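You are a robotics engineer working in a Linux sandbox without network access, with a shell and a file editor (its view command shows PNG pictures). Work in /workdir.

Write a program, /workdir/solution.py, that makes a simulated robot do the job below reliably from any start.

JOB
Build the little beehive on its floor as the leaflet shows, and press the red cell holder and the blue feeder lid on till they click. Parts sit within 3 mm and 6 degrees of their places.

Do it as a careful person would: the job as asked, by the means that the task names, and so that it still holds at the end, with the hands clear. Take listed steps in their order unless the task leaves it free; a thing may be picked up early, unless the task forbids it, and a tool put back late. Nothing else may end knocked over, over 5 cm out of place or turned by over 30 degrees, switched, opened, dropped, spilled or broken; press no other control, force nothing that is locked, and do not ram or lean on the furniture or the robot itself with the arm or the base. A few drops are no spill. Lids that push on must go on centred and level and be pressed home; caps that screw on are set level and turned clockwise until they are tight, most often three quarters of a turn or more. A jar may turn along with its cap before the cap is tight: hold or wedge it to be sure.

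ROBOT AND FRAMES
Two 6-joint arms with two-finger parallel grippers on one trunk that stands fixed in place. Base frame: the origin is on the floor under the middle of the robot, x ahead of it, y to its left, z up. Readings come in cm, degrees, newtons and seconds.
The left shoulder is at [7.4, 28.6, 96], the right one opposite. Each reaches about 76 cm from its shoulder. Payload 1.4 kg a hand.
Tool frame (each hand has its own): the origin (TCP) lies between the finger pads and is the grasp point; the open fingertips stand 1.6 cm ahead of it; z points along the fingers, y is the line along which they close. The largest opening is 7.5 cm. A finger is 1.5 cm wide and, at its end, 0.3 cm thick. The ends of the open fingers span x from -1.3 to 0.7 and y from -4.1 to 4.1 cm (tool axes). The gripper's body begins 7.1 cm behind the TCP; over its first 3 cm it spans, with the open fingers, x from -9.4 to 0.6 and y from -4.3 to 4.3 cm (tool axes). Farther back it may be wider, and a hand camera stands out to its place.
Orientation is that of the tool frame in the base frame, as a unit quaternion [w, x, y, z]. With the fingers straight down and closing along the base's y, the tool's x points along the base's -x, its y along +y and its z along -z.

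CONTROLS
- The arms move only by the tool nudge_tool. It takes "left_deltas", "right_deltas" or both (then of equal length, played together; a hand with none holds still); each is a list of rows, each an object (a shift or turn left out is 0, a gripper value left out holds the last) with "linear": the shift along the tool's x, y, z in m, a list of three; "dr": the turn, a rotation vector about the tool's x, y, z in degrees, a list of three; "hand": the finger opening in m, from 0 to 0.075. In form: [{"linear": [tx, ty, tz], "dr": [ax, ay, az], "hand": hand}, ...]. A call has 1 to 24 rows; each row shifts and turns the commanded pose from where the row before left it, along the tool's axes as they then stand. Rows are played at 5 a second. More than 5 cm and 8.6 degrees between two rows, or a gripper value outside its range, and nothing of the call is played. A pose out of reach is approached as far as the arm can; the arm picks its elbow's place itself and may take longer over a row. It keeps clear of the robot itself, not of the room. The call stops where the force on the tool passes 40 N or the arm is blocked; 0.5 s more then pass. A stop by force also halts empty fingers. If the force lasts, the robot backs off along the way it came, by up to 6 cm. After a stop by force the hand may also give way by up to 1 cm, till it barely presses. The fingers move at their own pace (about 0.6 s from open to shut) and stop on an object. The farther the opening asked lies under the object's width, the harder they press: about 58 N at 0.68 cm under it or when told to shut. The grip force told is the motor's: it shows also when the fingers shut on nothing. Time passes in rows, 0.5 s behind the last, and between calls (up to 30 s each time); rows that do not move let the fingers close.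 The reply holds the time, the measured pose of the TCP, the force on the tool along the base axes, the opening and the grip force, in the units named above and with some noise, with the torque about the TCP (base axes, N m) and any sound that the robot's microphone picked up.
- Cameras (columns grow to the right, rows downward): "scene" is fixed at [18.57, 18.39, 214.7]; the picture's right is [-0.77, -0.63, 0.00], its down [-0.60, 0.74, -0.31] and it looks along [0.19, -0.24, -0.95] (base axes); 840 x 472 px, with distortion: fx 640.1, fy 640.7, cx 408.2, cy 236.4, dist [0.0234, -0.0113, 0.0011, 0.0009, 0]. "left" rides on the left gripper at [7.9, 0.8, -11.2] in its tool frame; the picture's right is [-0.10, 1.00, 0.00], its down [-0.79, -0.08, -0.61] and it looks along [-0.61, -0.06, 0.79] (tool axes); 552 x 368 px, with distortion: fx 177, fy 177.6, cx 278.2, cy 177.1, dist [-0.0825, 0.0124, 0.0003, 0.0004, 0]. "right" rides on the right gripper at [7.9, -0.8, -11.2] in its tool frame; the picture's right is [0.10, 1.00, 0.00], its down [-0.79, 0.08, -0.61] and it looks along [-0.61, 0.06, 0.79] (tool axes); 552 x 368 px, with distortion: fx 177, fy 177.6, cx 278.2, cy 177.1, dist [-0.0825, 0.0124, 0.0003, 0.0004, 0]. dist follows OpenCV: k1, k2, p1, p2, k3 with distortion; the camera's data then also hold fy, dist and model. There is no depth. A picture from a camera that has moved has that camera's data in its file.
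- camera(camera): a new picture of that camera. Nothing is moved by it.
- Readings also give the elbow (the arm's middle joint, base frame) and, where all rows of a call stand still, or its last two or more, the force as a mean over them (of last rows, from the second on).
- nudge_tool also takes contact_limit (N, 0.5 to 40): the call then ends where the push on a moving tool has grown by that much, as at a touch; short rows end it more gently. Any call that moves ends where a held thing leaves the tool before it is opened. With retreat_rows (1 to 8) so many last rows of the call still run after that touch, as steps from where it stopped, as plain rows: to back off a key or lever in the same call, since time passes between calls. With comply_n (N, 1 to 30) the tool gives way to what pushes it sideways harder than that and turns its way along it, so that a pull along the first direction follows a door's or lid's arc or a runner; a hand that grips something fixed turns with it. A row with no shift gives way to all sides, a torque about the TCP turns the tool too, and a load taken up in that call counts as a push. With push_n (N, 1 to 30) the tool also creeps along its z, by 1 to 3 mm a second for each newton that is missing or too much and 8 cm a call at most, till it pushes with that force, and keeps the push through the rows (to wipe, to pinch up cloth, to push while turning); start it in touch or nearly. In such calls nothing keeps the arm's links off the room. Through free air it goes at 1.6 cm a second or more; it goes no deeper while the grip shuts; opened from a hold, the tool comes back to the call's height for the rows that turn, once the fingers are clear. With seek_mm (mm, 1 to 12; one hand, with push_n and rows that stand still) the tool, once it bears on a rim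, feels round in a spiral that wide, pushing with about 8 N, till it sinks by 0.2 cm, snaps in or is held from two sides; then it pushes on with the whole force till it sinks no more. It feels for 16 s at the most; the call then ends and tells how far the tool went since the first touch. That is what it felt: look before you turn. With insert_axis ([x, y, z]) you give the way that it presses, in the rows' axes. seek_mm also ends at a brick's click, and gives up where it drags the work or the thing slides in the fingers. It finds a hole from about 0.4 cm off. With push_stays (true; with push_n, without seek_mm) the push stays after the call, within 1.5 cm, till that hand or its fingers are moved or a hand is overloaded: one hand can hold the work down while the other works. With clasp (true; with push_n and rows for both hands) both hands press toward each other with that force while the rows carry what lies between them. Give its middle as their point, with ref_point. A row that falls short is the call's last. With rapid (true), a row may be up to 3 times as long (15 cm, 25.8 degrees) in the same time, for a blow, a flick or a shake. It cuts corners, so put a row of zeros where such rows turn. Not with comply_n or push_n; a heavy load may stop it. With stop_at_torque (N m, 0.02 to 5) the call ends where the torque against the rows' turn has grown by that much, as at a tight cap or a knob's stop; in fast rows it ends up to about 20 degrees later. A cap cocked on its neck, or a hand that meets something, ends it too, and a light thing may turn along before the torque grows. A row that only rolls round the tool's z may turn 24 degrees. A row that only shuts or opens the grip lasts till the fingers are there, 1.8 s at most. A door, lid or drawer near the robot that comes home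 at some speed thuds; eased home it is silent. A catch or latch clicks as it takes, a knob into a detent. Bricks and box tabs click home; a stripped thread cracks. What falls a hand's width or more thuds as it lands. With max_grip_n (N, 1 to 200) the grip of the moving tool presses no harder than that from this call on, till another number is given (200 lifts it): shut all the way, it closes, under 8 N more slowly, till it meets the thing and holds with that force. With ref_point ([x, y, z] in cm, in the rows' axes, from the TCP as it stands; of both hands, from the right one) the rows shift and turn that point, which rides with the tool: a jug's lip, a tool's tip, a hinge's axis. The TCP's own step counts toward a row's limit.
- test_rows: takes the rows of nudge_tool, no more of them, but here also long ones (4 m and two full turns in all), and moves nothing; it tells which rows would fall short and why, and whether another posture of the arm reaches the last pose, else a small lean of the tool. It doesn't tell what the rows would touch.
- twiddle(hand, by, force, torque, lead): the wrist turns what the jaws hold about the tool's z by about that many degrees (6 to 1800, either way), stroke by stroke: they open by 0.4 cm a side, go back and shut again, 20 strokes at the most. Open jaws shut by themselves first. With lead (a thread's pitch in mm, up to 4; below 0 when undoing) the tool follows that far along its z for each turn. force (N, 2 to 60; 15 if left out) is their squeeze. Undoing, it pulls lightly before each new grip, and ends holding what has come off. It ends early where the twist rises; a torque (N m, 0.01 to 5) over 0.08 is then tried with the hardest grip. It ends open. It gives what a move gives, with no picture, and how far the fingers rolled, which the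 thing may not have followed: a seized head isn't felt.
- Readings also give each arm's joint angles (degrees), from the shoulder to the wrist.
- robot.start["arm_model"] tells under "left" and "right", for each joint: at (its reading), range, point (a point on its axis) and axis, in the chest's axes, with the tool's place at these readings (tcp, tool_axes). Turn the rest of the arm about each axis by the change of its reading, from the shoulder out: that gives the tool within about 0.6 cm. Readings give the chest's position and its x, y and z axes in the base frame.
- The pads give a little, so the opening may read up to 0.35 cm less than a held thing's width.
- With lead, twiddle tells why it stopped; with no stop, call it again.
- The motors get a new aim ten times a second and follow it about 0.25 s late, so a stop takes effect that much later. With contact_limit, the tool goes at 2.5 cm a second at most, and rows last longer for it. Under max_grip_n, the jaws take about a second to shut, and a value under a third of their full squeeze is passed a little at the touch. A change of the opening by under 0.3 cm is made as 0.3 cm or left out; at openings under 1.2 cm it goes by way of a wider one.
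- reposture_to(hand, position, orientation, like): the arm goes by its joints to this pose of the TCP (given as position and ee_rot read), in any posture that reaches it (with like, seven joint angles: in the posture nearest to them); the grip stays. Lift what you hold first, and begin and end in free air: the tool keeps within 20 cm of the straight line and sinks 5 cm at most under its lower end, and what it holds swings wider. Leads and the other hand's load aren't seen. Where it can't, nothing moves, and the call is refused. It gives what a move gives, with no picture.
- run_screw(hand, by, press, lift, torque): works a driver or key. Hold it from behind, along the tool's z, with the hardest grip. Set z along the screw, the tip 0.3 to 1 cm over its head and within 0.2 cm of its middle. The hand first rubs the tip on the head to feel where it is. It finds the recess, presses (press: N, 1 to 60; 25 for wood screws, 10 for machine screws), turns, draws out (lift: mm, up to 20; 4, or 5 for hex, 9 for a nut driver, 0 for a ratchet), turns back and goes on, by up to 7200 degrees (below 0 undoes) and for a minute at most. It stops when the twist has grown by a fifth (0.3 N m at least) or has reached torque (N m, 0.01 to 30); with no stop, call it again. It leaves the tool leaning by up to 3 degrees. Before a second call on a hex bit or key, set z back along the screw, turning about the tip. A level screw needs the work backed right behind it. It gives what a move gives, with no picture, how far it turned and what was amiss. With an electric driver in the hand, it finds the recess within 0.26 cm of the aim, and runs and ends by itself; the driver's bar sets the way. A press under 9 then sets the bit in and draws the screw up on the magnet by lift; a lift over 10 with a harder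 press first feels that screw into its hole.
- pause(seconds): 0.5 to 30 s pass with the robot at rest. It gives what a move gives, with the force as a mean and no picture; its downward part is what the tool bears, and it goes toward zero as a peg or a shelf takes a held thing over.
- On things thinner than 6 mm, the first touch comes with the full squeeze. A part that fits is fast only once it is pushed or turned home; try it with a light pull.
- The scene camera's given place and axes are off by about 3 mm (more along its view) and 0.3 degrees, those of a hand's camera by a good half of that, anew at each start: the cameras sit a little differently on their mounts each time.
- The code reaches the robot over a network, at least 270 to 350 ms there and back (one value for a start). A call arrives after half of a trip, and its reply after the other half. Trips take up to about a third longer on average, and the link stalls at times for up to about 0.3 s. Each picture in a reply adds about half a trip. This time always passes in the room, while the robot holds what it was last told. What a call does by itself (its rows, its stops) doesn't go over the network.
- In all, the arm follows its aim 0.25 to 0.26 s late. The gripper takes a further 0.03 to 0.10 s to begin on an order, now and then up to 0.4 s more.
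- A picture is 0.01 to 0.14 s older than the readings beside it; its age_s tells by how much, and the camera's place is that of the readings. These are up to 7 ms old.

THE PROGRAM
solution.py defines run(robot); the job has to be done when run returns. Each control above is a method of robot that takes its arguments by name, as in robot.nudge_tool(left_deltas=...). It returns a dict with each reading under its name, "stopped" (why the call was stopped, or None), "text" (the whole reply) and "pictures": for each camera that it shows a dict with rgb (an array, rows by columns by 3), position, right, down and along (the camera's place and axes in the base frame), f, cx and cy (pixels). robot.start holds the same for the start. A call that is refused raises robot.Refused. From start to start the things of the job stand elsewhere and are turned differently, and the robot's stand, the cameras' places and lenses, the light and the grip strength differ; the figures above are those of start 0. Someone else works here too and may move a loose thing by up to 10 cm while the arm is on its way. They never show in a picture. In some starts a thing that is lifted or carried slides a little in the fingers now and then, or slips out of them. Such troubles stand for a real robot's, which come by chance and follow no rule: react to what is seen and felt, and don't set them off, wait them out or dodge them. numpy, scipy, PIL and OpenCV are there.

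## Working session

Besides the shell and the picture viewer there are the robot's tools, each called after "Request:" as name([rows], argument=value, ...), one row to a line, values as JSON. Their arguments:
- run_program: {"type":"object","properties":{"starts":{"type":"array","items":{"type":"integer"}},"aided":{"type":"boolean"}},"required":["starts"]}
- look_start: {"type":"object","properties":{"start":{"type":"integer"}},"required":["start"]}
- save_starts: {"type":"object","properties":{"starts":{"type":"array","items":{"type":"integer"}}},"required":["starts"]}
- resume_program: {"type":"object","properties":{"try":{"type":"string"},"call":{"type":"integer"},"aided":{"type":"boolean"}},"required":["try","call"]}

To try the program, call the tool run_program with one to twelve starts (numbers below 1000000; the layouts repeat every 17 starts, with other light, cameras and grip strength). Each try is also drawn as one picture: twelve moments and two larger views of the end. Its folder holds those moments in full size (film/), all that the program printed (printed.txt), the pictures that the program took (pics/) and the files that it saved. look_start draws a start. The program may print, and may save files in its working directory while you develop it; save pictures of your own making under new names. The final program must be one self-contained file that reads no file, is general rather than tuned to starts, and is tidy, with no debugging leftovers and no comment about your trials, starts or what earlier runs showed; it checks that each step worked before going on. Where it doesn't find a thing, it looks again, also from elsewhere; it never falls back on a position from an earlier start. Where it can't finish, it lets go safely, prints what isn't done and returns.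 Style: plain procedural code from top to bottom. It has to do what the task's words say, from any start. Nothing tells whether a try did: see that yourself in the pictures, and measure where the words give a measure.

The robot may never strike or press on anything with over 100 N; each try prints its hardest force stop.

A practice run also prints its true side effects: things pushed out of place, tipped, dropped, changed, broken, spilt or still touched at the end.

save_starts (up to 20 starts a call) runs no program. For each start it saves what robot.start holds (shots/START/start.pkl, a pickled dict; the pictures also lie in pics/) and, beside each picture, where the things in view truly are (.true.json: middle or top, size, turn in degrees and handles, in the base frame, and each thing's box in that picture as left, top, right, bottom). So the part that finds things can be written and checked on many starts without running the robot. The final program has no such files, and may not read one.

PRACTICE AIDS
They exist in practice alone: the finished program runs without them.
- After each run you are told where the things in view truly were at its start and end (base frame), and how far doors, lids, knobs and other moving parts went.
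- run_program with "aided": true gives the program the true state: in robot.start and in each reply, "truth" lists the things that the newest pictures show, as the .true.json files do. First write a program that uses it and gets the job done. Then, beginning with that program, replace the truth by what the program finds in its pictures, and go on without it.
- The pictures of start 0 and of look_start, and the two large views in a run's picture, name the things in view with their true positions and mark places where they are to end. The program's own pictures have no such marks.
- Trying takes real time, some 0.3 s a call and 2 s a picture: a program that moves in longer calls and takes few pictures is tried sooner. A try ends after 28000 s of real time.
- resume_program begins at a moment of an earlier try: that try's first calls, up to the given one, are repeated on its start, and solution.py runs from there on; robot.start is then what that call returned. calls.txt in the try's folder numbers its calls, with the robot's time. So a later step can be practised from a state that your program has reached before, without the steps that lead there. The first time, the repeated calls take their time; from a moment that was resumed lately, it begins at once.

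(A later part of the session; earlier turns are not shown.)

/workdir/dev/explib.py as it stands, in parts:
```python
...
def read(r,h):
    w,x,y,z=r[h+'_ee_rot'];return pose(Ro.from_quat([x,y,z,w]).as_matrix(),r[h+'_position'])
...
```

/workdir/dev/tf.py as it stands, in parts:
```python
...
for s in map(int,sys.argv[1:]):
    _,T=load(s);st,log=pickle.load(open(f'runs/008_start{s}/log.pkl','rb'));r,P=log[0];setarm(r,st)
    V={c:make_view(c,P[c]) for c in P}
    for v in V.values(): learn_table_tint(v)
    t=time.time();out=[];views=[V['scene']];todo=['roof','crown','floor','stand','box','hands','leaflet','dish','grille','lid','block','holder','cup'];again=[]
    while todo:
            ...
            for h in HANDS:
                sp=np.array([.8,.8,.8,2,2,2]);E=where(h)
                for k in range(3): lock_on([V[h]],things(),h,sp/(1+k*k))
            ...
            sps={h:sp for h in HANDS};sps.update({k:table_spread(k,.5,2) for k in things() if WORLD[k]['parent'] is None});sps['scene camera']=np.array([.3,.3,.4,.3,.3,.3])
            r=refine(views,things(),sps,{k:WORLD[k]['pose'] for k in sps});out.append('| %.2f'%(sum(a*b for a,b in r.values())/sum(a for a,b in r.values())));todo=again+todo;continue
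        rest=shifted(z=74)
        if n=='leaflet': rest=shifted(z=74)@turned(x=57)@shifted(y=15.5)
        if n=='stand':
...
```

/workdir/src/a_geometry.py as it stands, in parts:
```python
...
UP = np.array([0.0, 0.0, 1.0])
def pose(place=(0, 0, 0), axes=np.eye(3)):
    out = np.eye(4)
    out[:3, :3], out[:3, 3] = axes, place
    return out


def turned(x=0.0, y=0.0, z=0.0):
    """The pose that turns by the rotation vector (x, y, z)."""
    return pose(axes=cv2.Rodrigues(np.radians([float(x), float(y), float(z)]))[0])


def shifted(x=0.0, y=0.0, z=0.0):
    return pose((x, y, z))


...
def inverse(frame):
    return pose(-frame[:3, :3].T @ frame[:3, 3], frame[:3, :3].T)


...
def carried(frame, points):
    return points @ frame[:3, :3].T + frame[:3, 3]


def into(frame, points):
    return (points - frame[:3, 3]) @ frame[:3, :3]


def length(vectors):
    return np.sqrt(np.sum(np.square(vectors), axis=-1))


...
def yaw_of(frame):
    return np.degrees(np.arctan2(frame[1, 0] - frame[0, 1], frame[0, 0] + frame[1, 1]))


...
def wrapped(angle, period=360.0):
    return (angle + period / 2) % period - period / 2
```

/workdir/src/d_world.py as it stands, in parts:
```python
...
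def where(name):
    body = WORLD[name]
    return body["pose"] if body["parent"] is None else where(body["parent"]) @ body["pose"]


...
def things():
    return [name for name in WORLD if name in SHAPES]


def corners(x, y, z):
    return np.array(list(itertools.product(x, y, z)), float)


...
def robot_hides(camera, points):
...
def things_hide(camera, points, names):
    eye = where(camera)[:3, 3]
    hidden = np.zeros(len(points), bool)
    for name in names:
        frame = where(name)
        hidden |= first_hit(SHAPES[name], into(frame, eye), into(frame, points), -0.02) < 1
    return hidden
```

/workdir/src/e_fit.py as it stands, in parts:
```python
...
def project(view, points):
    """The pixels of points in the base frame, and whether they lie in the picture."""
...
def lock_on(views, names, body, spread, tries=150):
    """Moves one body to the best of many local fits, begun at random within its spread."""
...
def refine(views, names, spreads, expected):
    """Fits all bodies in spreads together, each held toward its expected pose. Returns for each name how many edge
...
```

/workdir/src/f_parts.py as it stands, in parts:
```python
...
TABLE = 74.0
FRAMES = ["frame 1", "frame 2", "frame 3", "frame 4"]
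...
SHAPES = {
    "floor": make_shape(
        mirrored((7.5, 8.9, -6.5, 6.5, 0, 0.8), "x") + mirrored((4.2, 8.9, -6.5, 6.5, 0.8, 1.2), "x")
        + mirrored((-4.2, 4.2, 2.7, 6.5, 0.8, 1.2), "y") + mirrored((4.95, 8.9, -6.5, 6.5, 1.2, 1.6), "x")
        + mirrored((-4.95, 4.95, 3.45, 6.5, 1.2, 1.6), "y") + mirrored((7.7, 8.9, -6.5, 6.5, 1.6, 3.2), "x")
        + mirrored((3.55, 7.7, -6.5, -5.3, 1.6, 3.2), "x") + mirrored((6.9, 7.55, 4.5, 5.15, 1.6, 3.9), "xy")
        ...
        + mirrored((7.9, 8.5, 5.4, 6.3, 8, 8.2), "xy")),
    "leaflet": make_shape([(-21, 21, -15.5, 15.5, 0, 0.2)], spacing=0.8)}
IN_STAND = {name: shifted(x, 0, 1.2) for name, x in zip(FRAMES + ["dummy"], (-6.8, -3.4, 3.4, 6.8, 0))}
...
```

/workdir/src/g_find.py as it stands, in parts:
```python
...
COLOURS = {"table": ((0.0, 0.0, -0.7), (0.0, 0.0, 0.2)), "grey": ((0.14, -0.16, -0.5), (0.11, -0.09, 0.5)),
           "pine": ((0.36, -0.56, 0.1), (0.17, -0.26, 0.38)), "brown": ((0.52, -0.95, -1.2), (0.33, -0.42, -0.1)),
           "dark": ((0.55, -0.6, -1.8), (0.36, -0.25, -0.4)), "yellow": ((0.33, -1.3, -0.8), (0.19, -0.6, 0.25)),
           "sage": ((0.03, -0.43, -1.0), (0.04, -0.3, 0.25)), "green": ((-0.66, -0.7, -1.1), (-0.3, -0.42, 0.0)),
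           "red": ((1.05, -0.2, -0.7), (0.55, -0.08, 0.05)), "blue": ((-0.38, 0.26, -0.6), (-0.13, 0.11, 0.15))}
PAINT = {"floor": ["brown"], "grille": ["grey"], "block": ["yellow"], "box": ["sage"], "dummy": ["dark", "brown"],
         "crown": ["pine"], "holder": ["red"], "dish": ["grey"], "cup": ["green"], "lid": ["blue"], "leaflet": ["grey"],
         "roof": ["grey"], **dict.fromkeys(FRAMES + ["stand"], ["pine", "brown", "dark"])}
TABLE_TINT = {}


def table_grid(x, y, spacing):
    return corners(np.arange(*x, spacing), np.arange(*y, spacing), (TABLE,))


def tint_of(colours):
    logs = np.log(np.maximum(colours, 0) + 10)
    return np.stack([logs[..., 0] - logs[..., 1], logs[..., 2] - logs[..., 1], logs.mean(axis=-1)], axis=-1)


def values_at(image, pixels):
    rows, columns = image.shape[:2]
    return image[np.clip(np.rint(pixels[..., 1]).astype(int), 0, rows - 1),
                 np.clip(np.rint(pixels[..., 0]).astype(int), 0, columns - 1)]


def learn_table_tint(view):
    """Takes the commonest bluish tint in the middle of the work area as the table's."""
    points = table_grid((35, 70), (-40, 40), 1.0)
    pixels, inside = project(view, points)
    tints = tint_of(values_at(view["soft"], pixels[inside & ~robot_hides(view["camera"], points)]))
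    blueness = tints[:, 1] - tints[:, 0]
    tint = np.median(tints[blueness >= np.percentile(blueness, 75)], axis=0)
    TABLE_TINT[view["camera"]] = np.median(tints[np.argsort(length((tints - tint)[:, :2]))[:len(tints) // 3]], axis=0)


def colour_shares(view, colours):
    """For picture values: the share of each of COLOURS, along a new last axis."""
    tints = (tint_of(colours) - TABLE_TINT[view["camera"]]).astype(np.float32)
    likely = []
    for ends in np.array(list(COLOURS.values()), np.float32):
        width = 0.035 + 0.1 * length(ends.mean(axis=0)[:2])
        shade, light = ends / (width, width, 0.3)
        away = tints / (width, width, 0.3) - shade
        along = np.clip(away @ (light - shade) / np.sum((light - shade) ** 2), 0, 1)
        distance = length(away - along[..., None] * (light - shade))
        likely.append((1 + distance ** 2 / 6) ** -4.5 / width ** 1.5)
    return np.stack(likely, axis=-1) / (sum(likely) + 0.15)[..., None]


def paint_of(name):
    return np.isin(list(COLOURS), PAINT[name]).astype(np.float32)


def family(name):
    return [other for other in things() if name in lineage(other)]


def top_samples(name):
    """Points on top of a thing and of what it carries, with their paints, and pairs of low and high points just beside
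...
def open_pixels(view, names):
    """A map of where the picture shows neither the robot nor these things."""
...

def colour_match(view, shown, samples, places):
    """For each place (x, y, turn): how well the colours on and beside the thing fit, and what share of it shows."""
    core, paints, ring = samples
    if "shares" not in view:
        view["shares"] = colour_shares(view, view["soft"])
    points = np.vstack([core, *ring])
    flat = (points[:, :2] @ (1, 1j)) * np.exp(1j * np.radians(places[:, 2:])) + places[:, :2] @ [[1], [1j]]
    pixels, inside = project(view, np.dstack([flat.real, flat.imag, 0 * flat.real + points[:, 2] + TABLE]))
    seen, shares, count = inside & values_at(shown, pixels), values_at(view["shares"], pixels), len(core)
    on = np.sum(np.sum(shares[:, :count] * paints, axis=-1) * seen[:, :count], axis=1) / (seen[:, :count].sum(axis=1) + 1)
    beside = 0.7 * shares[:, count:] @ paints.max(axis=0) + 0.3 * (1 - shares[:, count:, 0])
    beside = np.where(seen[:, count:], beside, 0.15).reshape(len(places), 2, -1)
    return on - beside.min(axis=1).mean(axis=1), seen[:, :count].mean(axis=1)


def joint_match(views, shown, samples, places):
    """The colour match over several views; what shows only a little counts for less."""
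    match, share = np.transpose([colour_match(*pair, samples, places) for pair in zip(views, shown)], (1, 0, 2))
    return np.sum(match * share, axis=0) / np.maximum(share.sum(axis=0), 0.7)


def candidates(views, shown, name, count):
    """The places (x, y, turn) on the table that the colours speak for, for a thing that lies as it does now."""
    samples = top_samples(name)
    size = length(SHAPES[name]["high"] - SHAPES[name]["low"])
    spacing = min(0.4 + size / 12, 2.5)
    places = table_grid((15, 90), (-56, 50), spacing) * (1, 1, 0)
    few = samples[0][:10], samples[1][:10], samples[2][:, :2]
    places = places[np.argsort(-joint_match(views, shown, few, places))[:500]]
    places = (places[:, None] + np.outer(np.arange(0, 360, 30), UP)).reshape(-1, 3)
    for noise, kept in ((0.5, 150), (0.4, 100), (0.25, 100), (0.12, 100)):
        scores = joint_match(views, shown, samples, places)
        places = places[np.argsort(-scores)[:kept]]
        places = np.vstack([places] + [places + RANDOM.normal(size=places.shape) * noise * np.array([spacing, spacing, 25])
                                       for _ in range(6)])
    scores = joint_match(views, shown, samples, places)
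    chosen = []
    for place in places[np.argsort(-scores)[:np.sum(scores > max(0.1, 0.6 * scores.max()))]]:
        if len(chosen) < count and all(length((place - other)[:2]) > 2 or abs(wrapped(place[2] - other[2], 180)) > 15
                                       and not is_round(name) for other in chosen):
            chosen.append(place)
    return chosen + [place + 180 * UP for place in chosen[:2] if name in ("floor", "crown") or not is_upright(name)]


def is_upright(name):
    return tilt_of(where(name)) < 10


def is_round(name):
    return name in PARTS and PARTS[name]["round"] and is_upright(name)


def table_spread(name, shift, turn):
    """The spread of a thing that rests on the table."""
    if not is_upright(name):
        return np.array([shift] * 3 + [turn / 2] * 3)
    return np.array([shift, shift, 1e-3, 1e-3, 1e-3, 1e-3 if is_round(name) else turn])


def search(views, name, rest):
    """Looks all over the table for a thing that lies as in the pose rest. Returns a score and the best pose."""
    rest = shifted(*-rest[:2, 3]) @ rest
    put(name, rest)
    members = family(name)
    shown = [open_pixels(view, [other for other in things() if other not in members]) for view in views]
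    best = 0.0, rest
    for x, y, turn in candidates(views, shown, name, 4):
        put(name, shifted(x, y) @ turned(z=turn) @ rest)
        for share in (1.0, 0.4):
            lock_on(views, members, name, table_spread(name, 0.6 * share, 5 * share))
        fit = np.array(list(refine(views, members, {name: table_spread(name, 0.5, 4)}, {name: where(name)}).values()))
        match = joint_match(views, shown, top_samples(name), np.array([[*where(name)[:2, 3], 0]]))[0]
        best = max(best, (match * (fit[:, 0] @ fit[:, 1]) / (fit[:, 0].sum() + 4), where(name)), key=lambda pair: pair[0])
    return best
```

View /workdir/v/s.png

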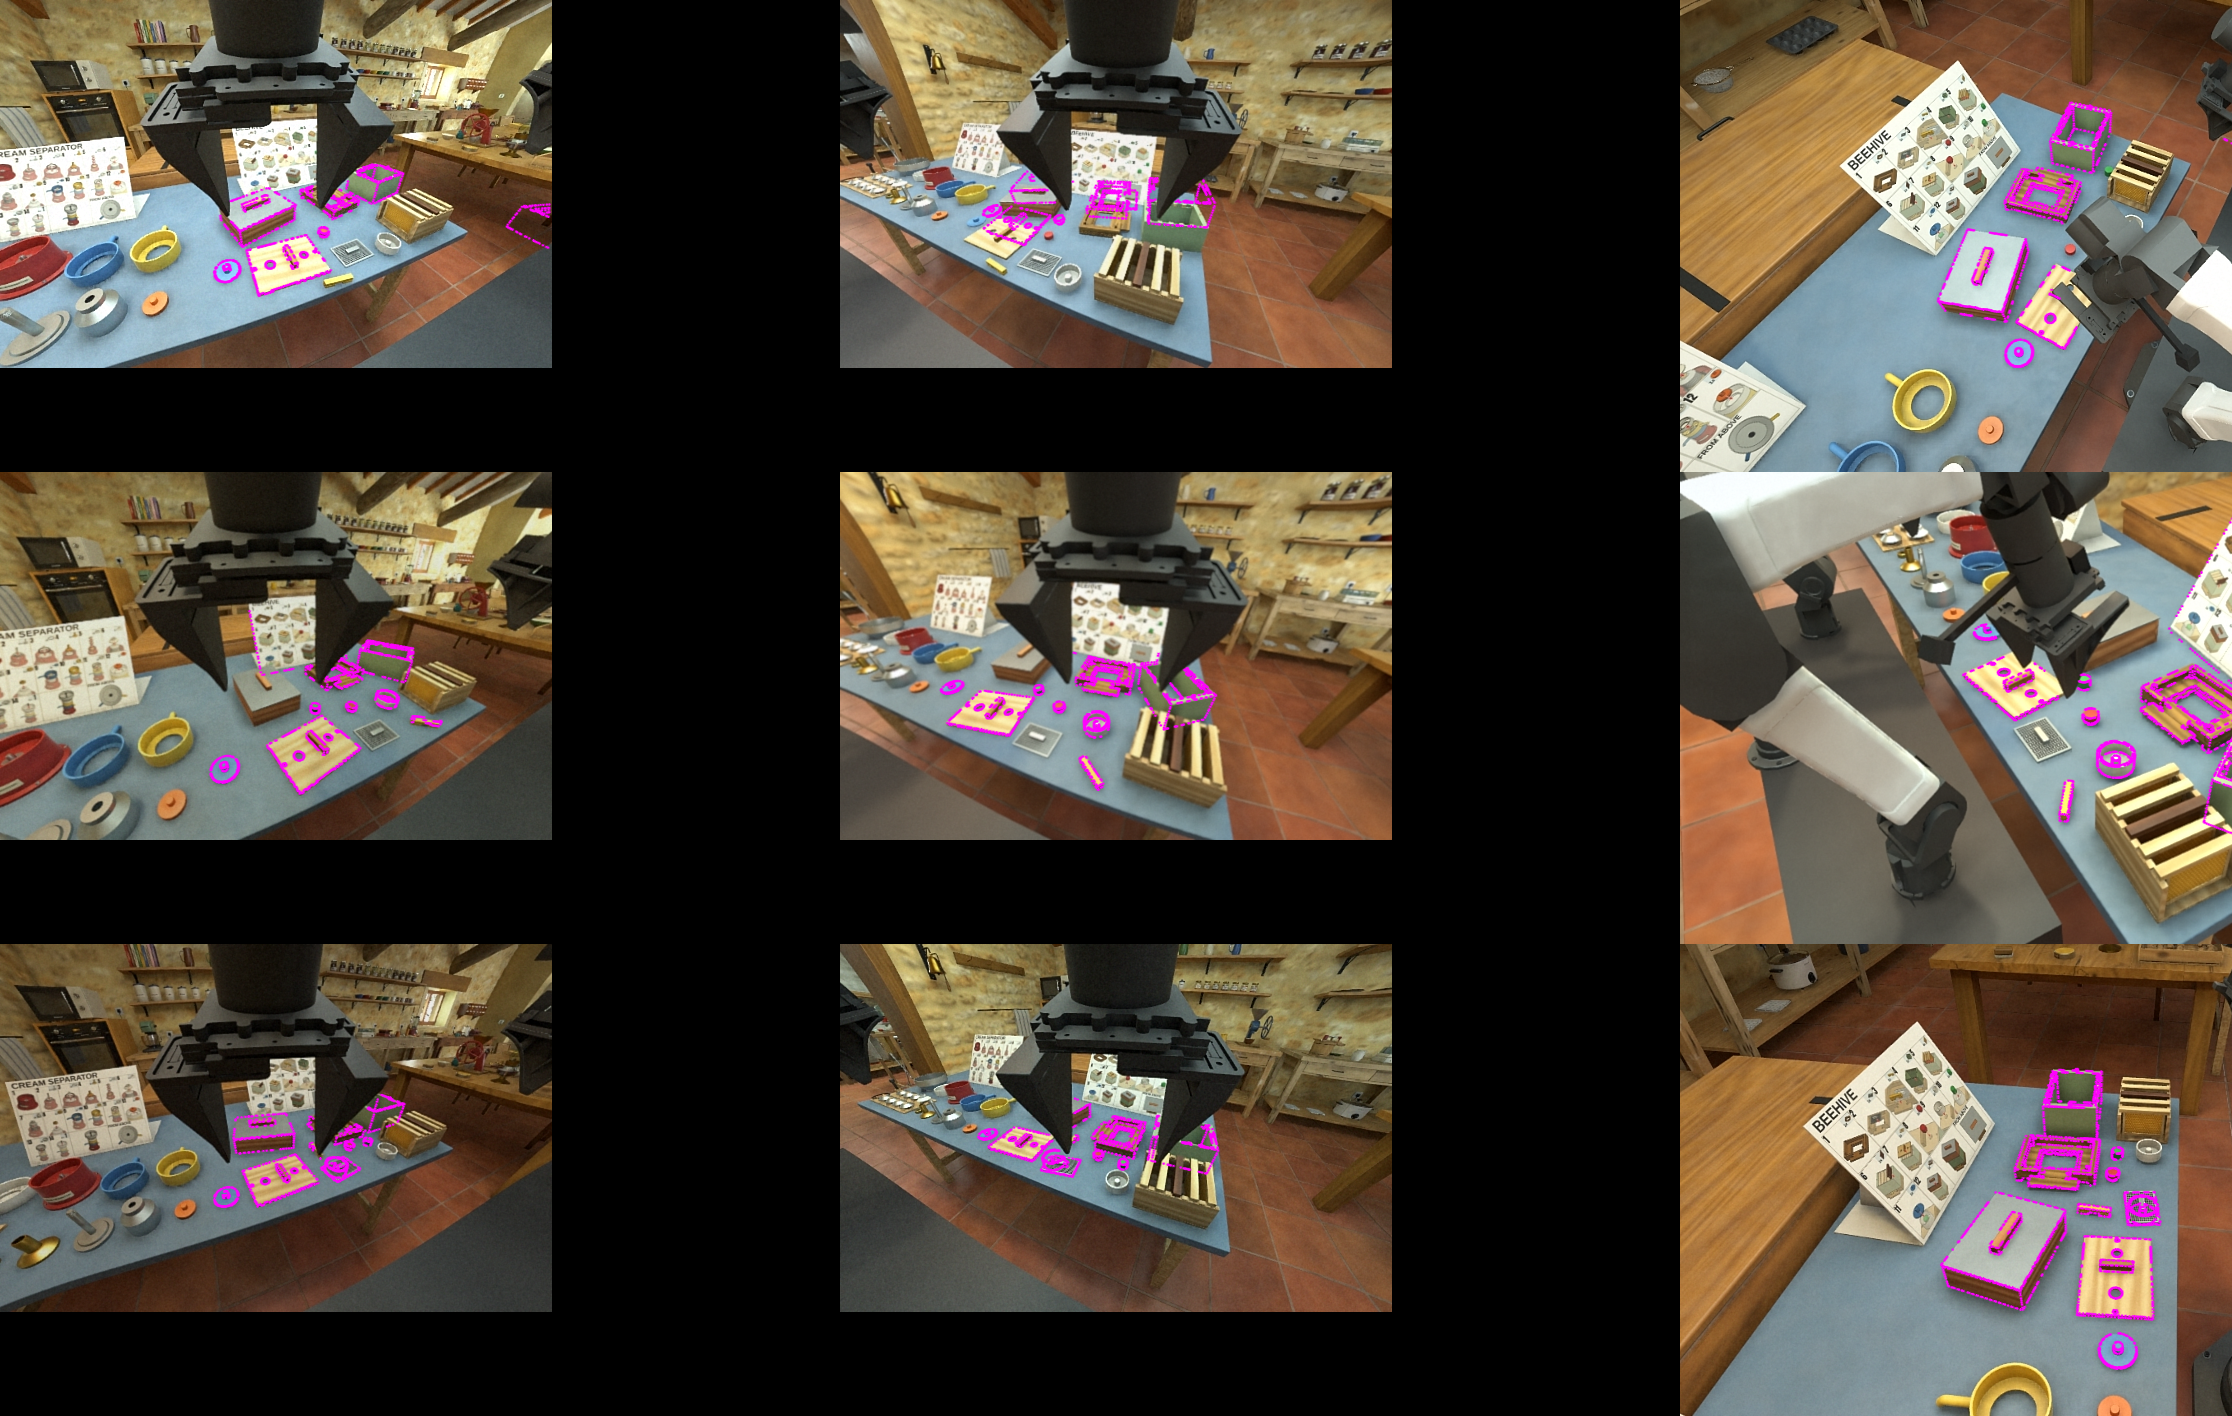

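```bash
cd /workdir; python - <<'EOF'
s=open('src/g_find.py').read()
s=s.replace('''"roof": ["grey"], **dict.fromkeys(FRAMES + ["stand"], ["pine", "brown", "dark"])}
TABLE_TINT = {}


def table_grid(x, y, spacing):
    return corners(np.arange(*x, spacing), np.arange(*y, spacing), (TABLE,))
''','''"roof": ["grey"], "stand": ["pine", "brown", "dark", "yellow"], **dict.fromkeys(FRAMES, ["pine"])}
TABLE_TINT = {}
CELLS = corners(np.arange(10, 100), np.arange(-70, 70), (TABLE,))   # the table's plane, centimetre by centimetre
GROUND = {"bare": np.zeros(len(CELLS), bool), "seen": np.zeros(len(CELLS), bool)}
''').replace('"dummy": ["dark", "brown"]','"dummy": ["dark"]')
s=s.replace("points = table_grid((35, 70), (-40, 40), 1.0)","points = corners(np.arange(35, 70), np.arange(-40, 40), (TABLE,))")
a=s.index('def colour_shares');b=s.index('def paint_of')
s=s[:a]+'''def colour_shares(view):
    """For each pixel: the share of each of COLOURS."""
    if "shares" not in view:
        tints = (tint_of(view["soft"]) - TABLE_TINT[view["camera"]]).astype(np.float32)
        likely = []
        for ends in np.array(list(COLOURS.values()), np.float32):
            width = 0.035 + 0.1 * length(ends.mean(axis=0)[:2])
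            scale = np.array([width, width, 0.3], np.float32)
            away, run = (tints - ends[0]) / scale, (ends[1] - ends[0]) / scale
            away -= np.clip(away @ run / (run @ run), 0, 1)[..., None] * run
            likely.append((1 + np.sum(away * away, axis=-1) / 6) ** -4.5 / width ** 1.5)
        view["shares"] = np.stack(likely, axis=-1) / (sum(likely) + 0.15)[..., None]
    return view["shares"]


def map_ground(view):
    """Notes which cells the view shows, and where it shows the bare table."""
    pixels, inside = project(view, CELLS)
    seen = inside & ~robot_hides(view["camera"], CELLS) & ~things_hide(view["camera"], CELLS, things())
    GROUND["seen"] |= seen
    GROUND["bare"] |= seen & (values_at(colour_shares(view), pixels)[:, 0] > 0.6)
    solid = cv2.morphologyEx(GROUND["bare"].reshape(90, -1).astype(np.uint8), cv2.MORPH_OPEN, np.ones((3, 3)))
    patches = cv2.connectedComponents(cv2.dilate(solid, np.ones((9, 9))))[1][solid > 0]
    GROUND["outline"] = ConvexHull(CELLS[solid.ravel() > 0][patches == np.bincount(patches).argmax(), :2]).equations


def off_table(points):
    """How far the points lie outside the part of the table that has been seen; below zero inside."""
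    return np.max(points[..., :2] @ GROUND["outline"][:, :2].T + GROUND["outline"][:, 2], axis=-1)


'''+s[b:]
a=s.index('def colour_match');b=s.index('def joint_match')
s=s[:a]+'''def colour_match(view, shown, samples, places):
    """For each place (x, y, turn): how well the colours on and beside the thing fit, and what share of it shows."""
    core, paints, ring = samples
    points, count = np.vstack([core, *ring]), len(core)
    flat = (points[:, :2] @ (1, 1j)) * np.exp(1j * np.radians(places[:, 2:])) + places[:, :2] @ [[1], [1j]]
    pixels, inside = project(view, np.dstack([flat.real, flat.imag, 0 * flat.real + points[:, 2] + TABLE]))
    seen, shares = inside & values_at(shown, pixels), values_at(colour_shares(view), pixels)
    on = np.sum(np.sum(shares[:, :count] * paints, axis=-1) * seen[:, :count], axis=1) / (seen[:, :count].sum(axis=1) + 1)
    beside = 0.7 * shares[:, count:] @ paints.mean(axis=0) + 0.3 * (1 - shares[:, count:, 0])
    beside = np.where(seen[:, count:], beside, 0.15).reshape(len(places), 2, -1)
    return on - beside.min(axis=1).mean(axis=1), seen[:, :count].mean(axis=1)


'''+s[b:]
a=s.index('def candidates');b=s.index('def is_upright')
s=s[:a]+'''def candidates(views, shown, name, samples):
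    """The places (x, y, turn) on the table that the colours speak for, for a thing that lies as it does now."""
    size = length(SHAPES[name]["high"] - SHAPES[name]["low"])
    spacing = min(0.5 + size / 12, 2.5)
    span = 1 if is_round(name) else 180 if is_upright(name) and name not in ("floor", "crown") else 360
    places = corners(np.arange(12, 95, spacing), np.arange(-62, 56, spacing), np.arange(0, span, 22.5))
    places = places[off_table(places) < 3 - size / 5]
    few = samples[0][:16], samples[1][:16], samples[2][:, :6]
    places = places[np.argsort(-joint_match(views, shown, few, places))[:800]]
    for noise in (0.5, 0.4, 0.3, 0.2, 0.1):
        places = places[np.argsort(-joint_match(views, shown, samples, places))[:100]]
        steps = RANDOM.normal(size=(7, len(places), 3)) * (spacing, spacing, 110 * spacing / size) * noise
        places = np.vstack([places, *(places + steps)])
    scores = joint_match(views, shown, samples, places)
    chosen = []
    for place in places[np.argsort(-scores)[:np.sum(scores > max(0.1, 0.6 * scores.max()))]]:
        if len(chosen) < 3 and all(length((place - other)[:2]) > 2 or abs(wrapped(place[2] - other[2], span)) > 12
                                   for other in chosen):
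            chosen.append(place)
    return chosen + [place + 180 * UP for place in chosen[:1] if span == 360]


'''+s[b:]
a=s.index('def search')
s=s[:a]+'''def overall(fit, names=None):
    """The share of these bodies' edge points that a fit has matched."""
    counts, shares = np.transpose([fit[name] for name in names or fit])
    return counts @ shares / (counts.sum() + 4)


def search(views, name, rest):
    """Looks all over the table for a thing that lies as in the pose rest. Returns a score and the best pose."""
    rest = shifted(*-rest[:2, 3]) @ rest
    put(name, rest)
    members, samples = family(name), top_samples(name)
    shown = [open_pixels(view, [other for other in things() if other not in members]) for view in views]
    best = 0.0, rest
    for x, y, turn in candidates(views, shown, name, samples):
        put(name, shifted(x, y) @ turned(z=turn) @ rest)
        for share in (1.0, 0.4):
            lock_on(views, members, name, table_spread(name, 0.6 * share, 5 * share))
        fit = refine(views, members, {name: table_spread(name, 0.5, 4)}, {name: where(name)})
        place = np.array([[*where(name)[:2, 3], yaw_of(where(name) @ inverse(rest))]])
        score = joint_match(views, shown, samples, place)[0] * overall(fit)
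        best = max(best, (score, where(name)), key=lambda pair: pair[0])
    return best


def aim_by_colour(view, hand):
    """Turns a hand about its camera till the known things and the bare table show in their colours."""
    loose = [name for name in things() if WORLD[name]["parent"] is None]
    samples = [top_samples(name) for name in loose]
    ground = CELLS[RANDOM.permutation(np.flatnonzero(GROUND["bare"] & (np.abs(CELLS[:, 1]) < 50)))[:400]]
    points = np.vstack([ground] + [core + (*where(name)[:2, 3], TABLE) for name, (core, _, _) in zip(loose, samples)])
    paints = np.vstack([np.tile(np.eye(len(COLOURS))[0], (len(ground), 1))] + [sample[1] for sample in samples])
    keep = ~things_hide(view["camera"], points + 0.1 * UP, things())
    eye, shown = where(view["camera"]), open_pixels(view, [])
    local, paints = into(eye, points[keep]), paints[keep]
    turns = np.zeros((1, 3))
    for noise, count in ((3.5, 1500), (1.0, 30), (0.4, 30)):
        turns = (turns[:, None] + RANDOM.normal(size=(len(turns), count, 3)) * noise).reshape(-1, 3)
        pixels, inside = project(view, carried(eye, local @ Rotation.from_rotvec(turns, degrees=True).as_matrix()))
        match = np.sum(values_at(colour_shares(view), pixels) * paints, axis=-1)
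        scores = np.where(inside & values_at(shown, pixels), match, 0.55).mean(axis=1)
        turns = turns[np.argsort(-scores)[:15]]
    put(hand, eye @ turned(*turns[0]) @ inverse(WORLD[view["camera"]]["pose"]))
'''
open('src/g_find.py','w').write(s)
s=open('src/f_parts.py').read()
s=s.replace('(-21, 21, -15.5, 15.5, 0, 0.2)','(-21, 21, -14.85, 14.85, 0, 0.2)')
open('src/f_parts.py','w').write(s)
s=open('dev/tf.py').read()
s=s.replace("r,P=log[0]","r,P=log[int(os.environ.get('K',1))]").replace('ims=[]','import os').replace("t=time.time();","GROUND['bare'][:]=0;GROUND['seen'][:]=0;map_ground(V['scene']);t=time.time();")
s=s.replace("sp=np.array([.8,.8,.8,2,2,2]);E=where(h)","sp=np.array([.6,.6,.6,1.2,1.2,1.2]);E=where(h);aim_by_colour(V[h],h)").replace("turned(x=57)@shifted(y=15.5)","turned(x=60)@shifted(y=15.3)").replace("todo=again+todo;","todo=again+todo;[map_ground(v) for v in views];")
open('dev/tf.py','w').write(s)
EOF
export OMP_NUM_THREADS=1 OPENBLAS_NUM_THREADS=1; (python dev/tf.py 1 2 4 5 8 9 > /tmp/a.txt 2>&1 & python dev/tf.py 10 11 12 13 14 15 >/tmp/b.txt 2>&1; wait); cat /tmp/a.txt /tmp/b.txt
```

```text
1 9 roo 0.74 cro 0.17 BAD(45,92) flo 0.38 sta 0.57 box 0.50 | 0.83 cro 0.49 lea 0.13 t61 z88 dis 0.62 gri 0.72 lid 0.83 blo 0.43 hol 0.82 cup 0.71
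2 10 roo 0.36 BAD(38,17) cro 0.07 BAD(36,76) flo 0.28 sta 0.64 box 0.67 | 0.78 cro 0.41 lea 0.17 t61 z88 dis 0.75 gri 0.70 lid 0.79 blo 0.37 hol 0.77 cup 0.74
4 11 roo 0.16 BAD(41,79) cro 0.33 flo 0.24 sta 0.48 t0 z74 box 0.38 | 0.78 roo 0.50 flo 0.25 lea 0.17 t60 z88 dis 0.59 gri 0.65 lid 0.64 blo 0.68 hol 0.47 cup 0.79
5 11 roo 0.53 cro 0.52 flo 0.11 BAD(67,121) sta 0.10 BAD(79,51) box 0.00 BAD(57,9) | 0.91 flo 0.28 sta 0.31 box 0.55 lea 0.18 t58 z87 dis 0.64 gri 0.66 lid 0.85 blo 0.43 hol 0.57 cup 0.76
8 9 roo 0.65 cro 0.47 flo 0.33 sta 0.38 t0 z74 box 0.61 | 0.77 lea 0.16 t61 z87 dis 0.65 gri 0.58 lid 0.72 blo 0.26 BAD(43,58) hol 0.81 cup 0.71
9 10 roo 0.57 cro 0.55 flo 0.30 sta 0.20 BAD(83,41) box 0.55 | 0.75 sta 0.47 lea 0.09 t57 z88 dis 0.61 gri 0.63 lid 0.80 blo 0.49 hol 0.62 cup 0.61
10 10 roo 0.22 BAD(47,87) cro 0.19 BAD(4,90) flo 0.36 sta 0.56 box 0.63 | 0.78 roo 0.15 BAD(44,33) cro 0.35 lea 0.19 t60 z88 dis 0.29 BAD(11,0) gri 0.70 lid 0.74 blo 0.68 hol 0.59 cup 0.83
11 10 roo 0.53 cro 0.18 BAD(3,90) flo 0.29 sta 0.60 box 0.57 | 0.75 cro 0.37 lea 0.30 t58 z88 dis 0.46 gri 0.72 lid 0.67 blo 0.19 BAD(51,34) hol 0.77 cup 0.57
12 10 roo 0.31 BAD(50,80) cro 0.32 flo 0.20 sta 0.58 t0 z74 box 0.63 | 0.76 flo 0.17 BAD(2,58) lea 0.12 t59 z88 dis 0.63 gri 0.69 lid 0.62 blo 0.54 hol 0.77 cup 0.81
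13 11 roo 0.41 BAD(33,7) cro 0.17 BAD(3,94) flo 0.24 sta 0.17 BAD(32,65) box 0.58 | 0.62 cro 0.26 flo 0.26 sta 0.23 lea 0.21 t59 z87 dis 0.64 gri 0.60 lid 0.26 blo 0.34 BAD(35,33) hol 0.49 cup 0.66
14 12 roo 0.10 BAD(49,69) cro 0.10 BAD(34,97) flo 0.23 sta 0.64 t0 z74 box 0.60 | 0.80 roo 0.43 cro 0.32 BAD(1,180) flo 0.23 lea 0.13 t61 z87 dis 0.61 gri 0.51 lid 0.79 blo 0.50 hol 0.48 cup 0.76
15 9 roo 0.64 cro 0.61 flo 0.41 sta 0.42 box 0.46 | 0.82 lea 0.24 t61 z88 dis 0.36 BAD(16,0) gri 0.77 lid 0.74 blo 0.61 hol 0.82 cup 0.82
```

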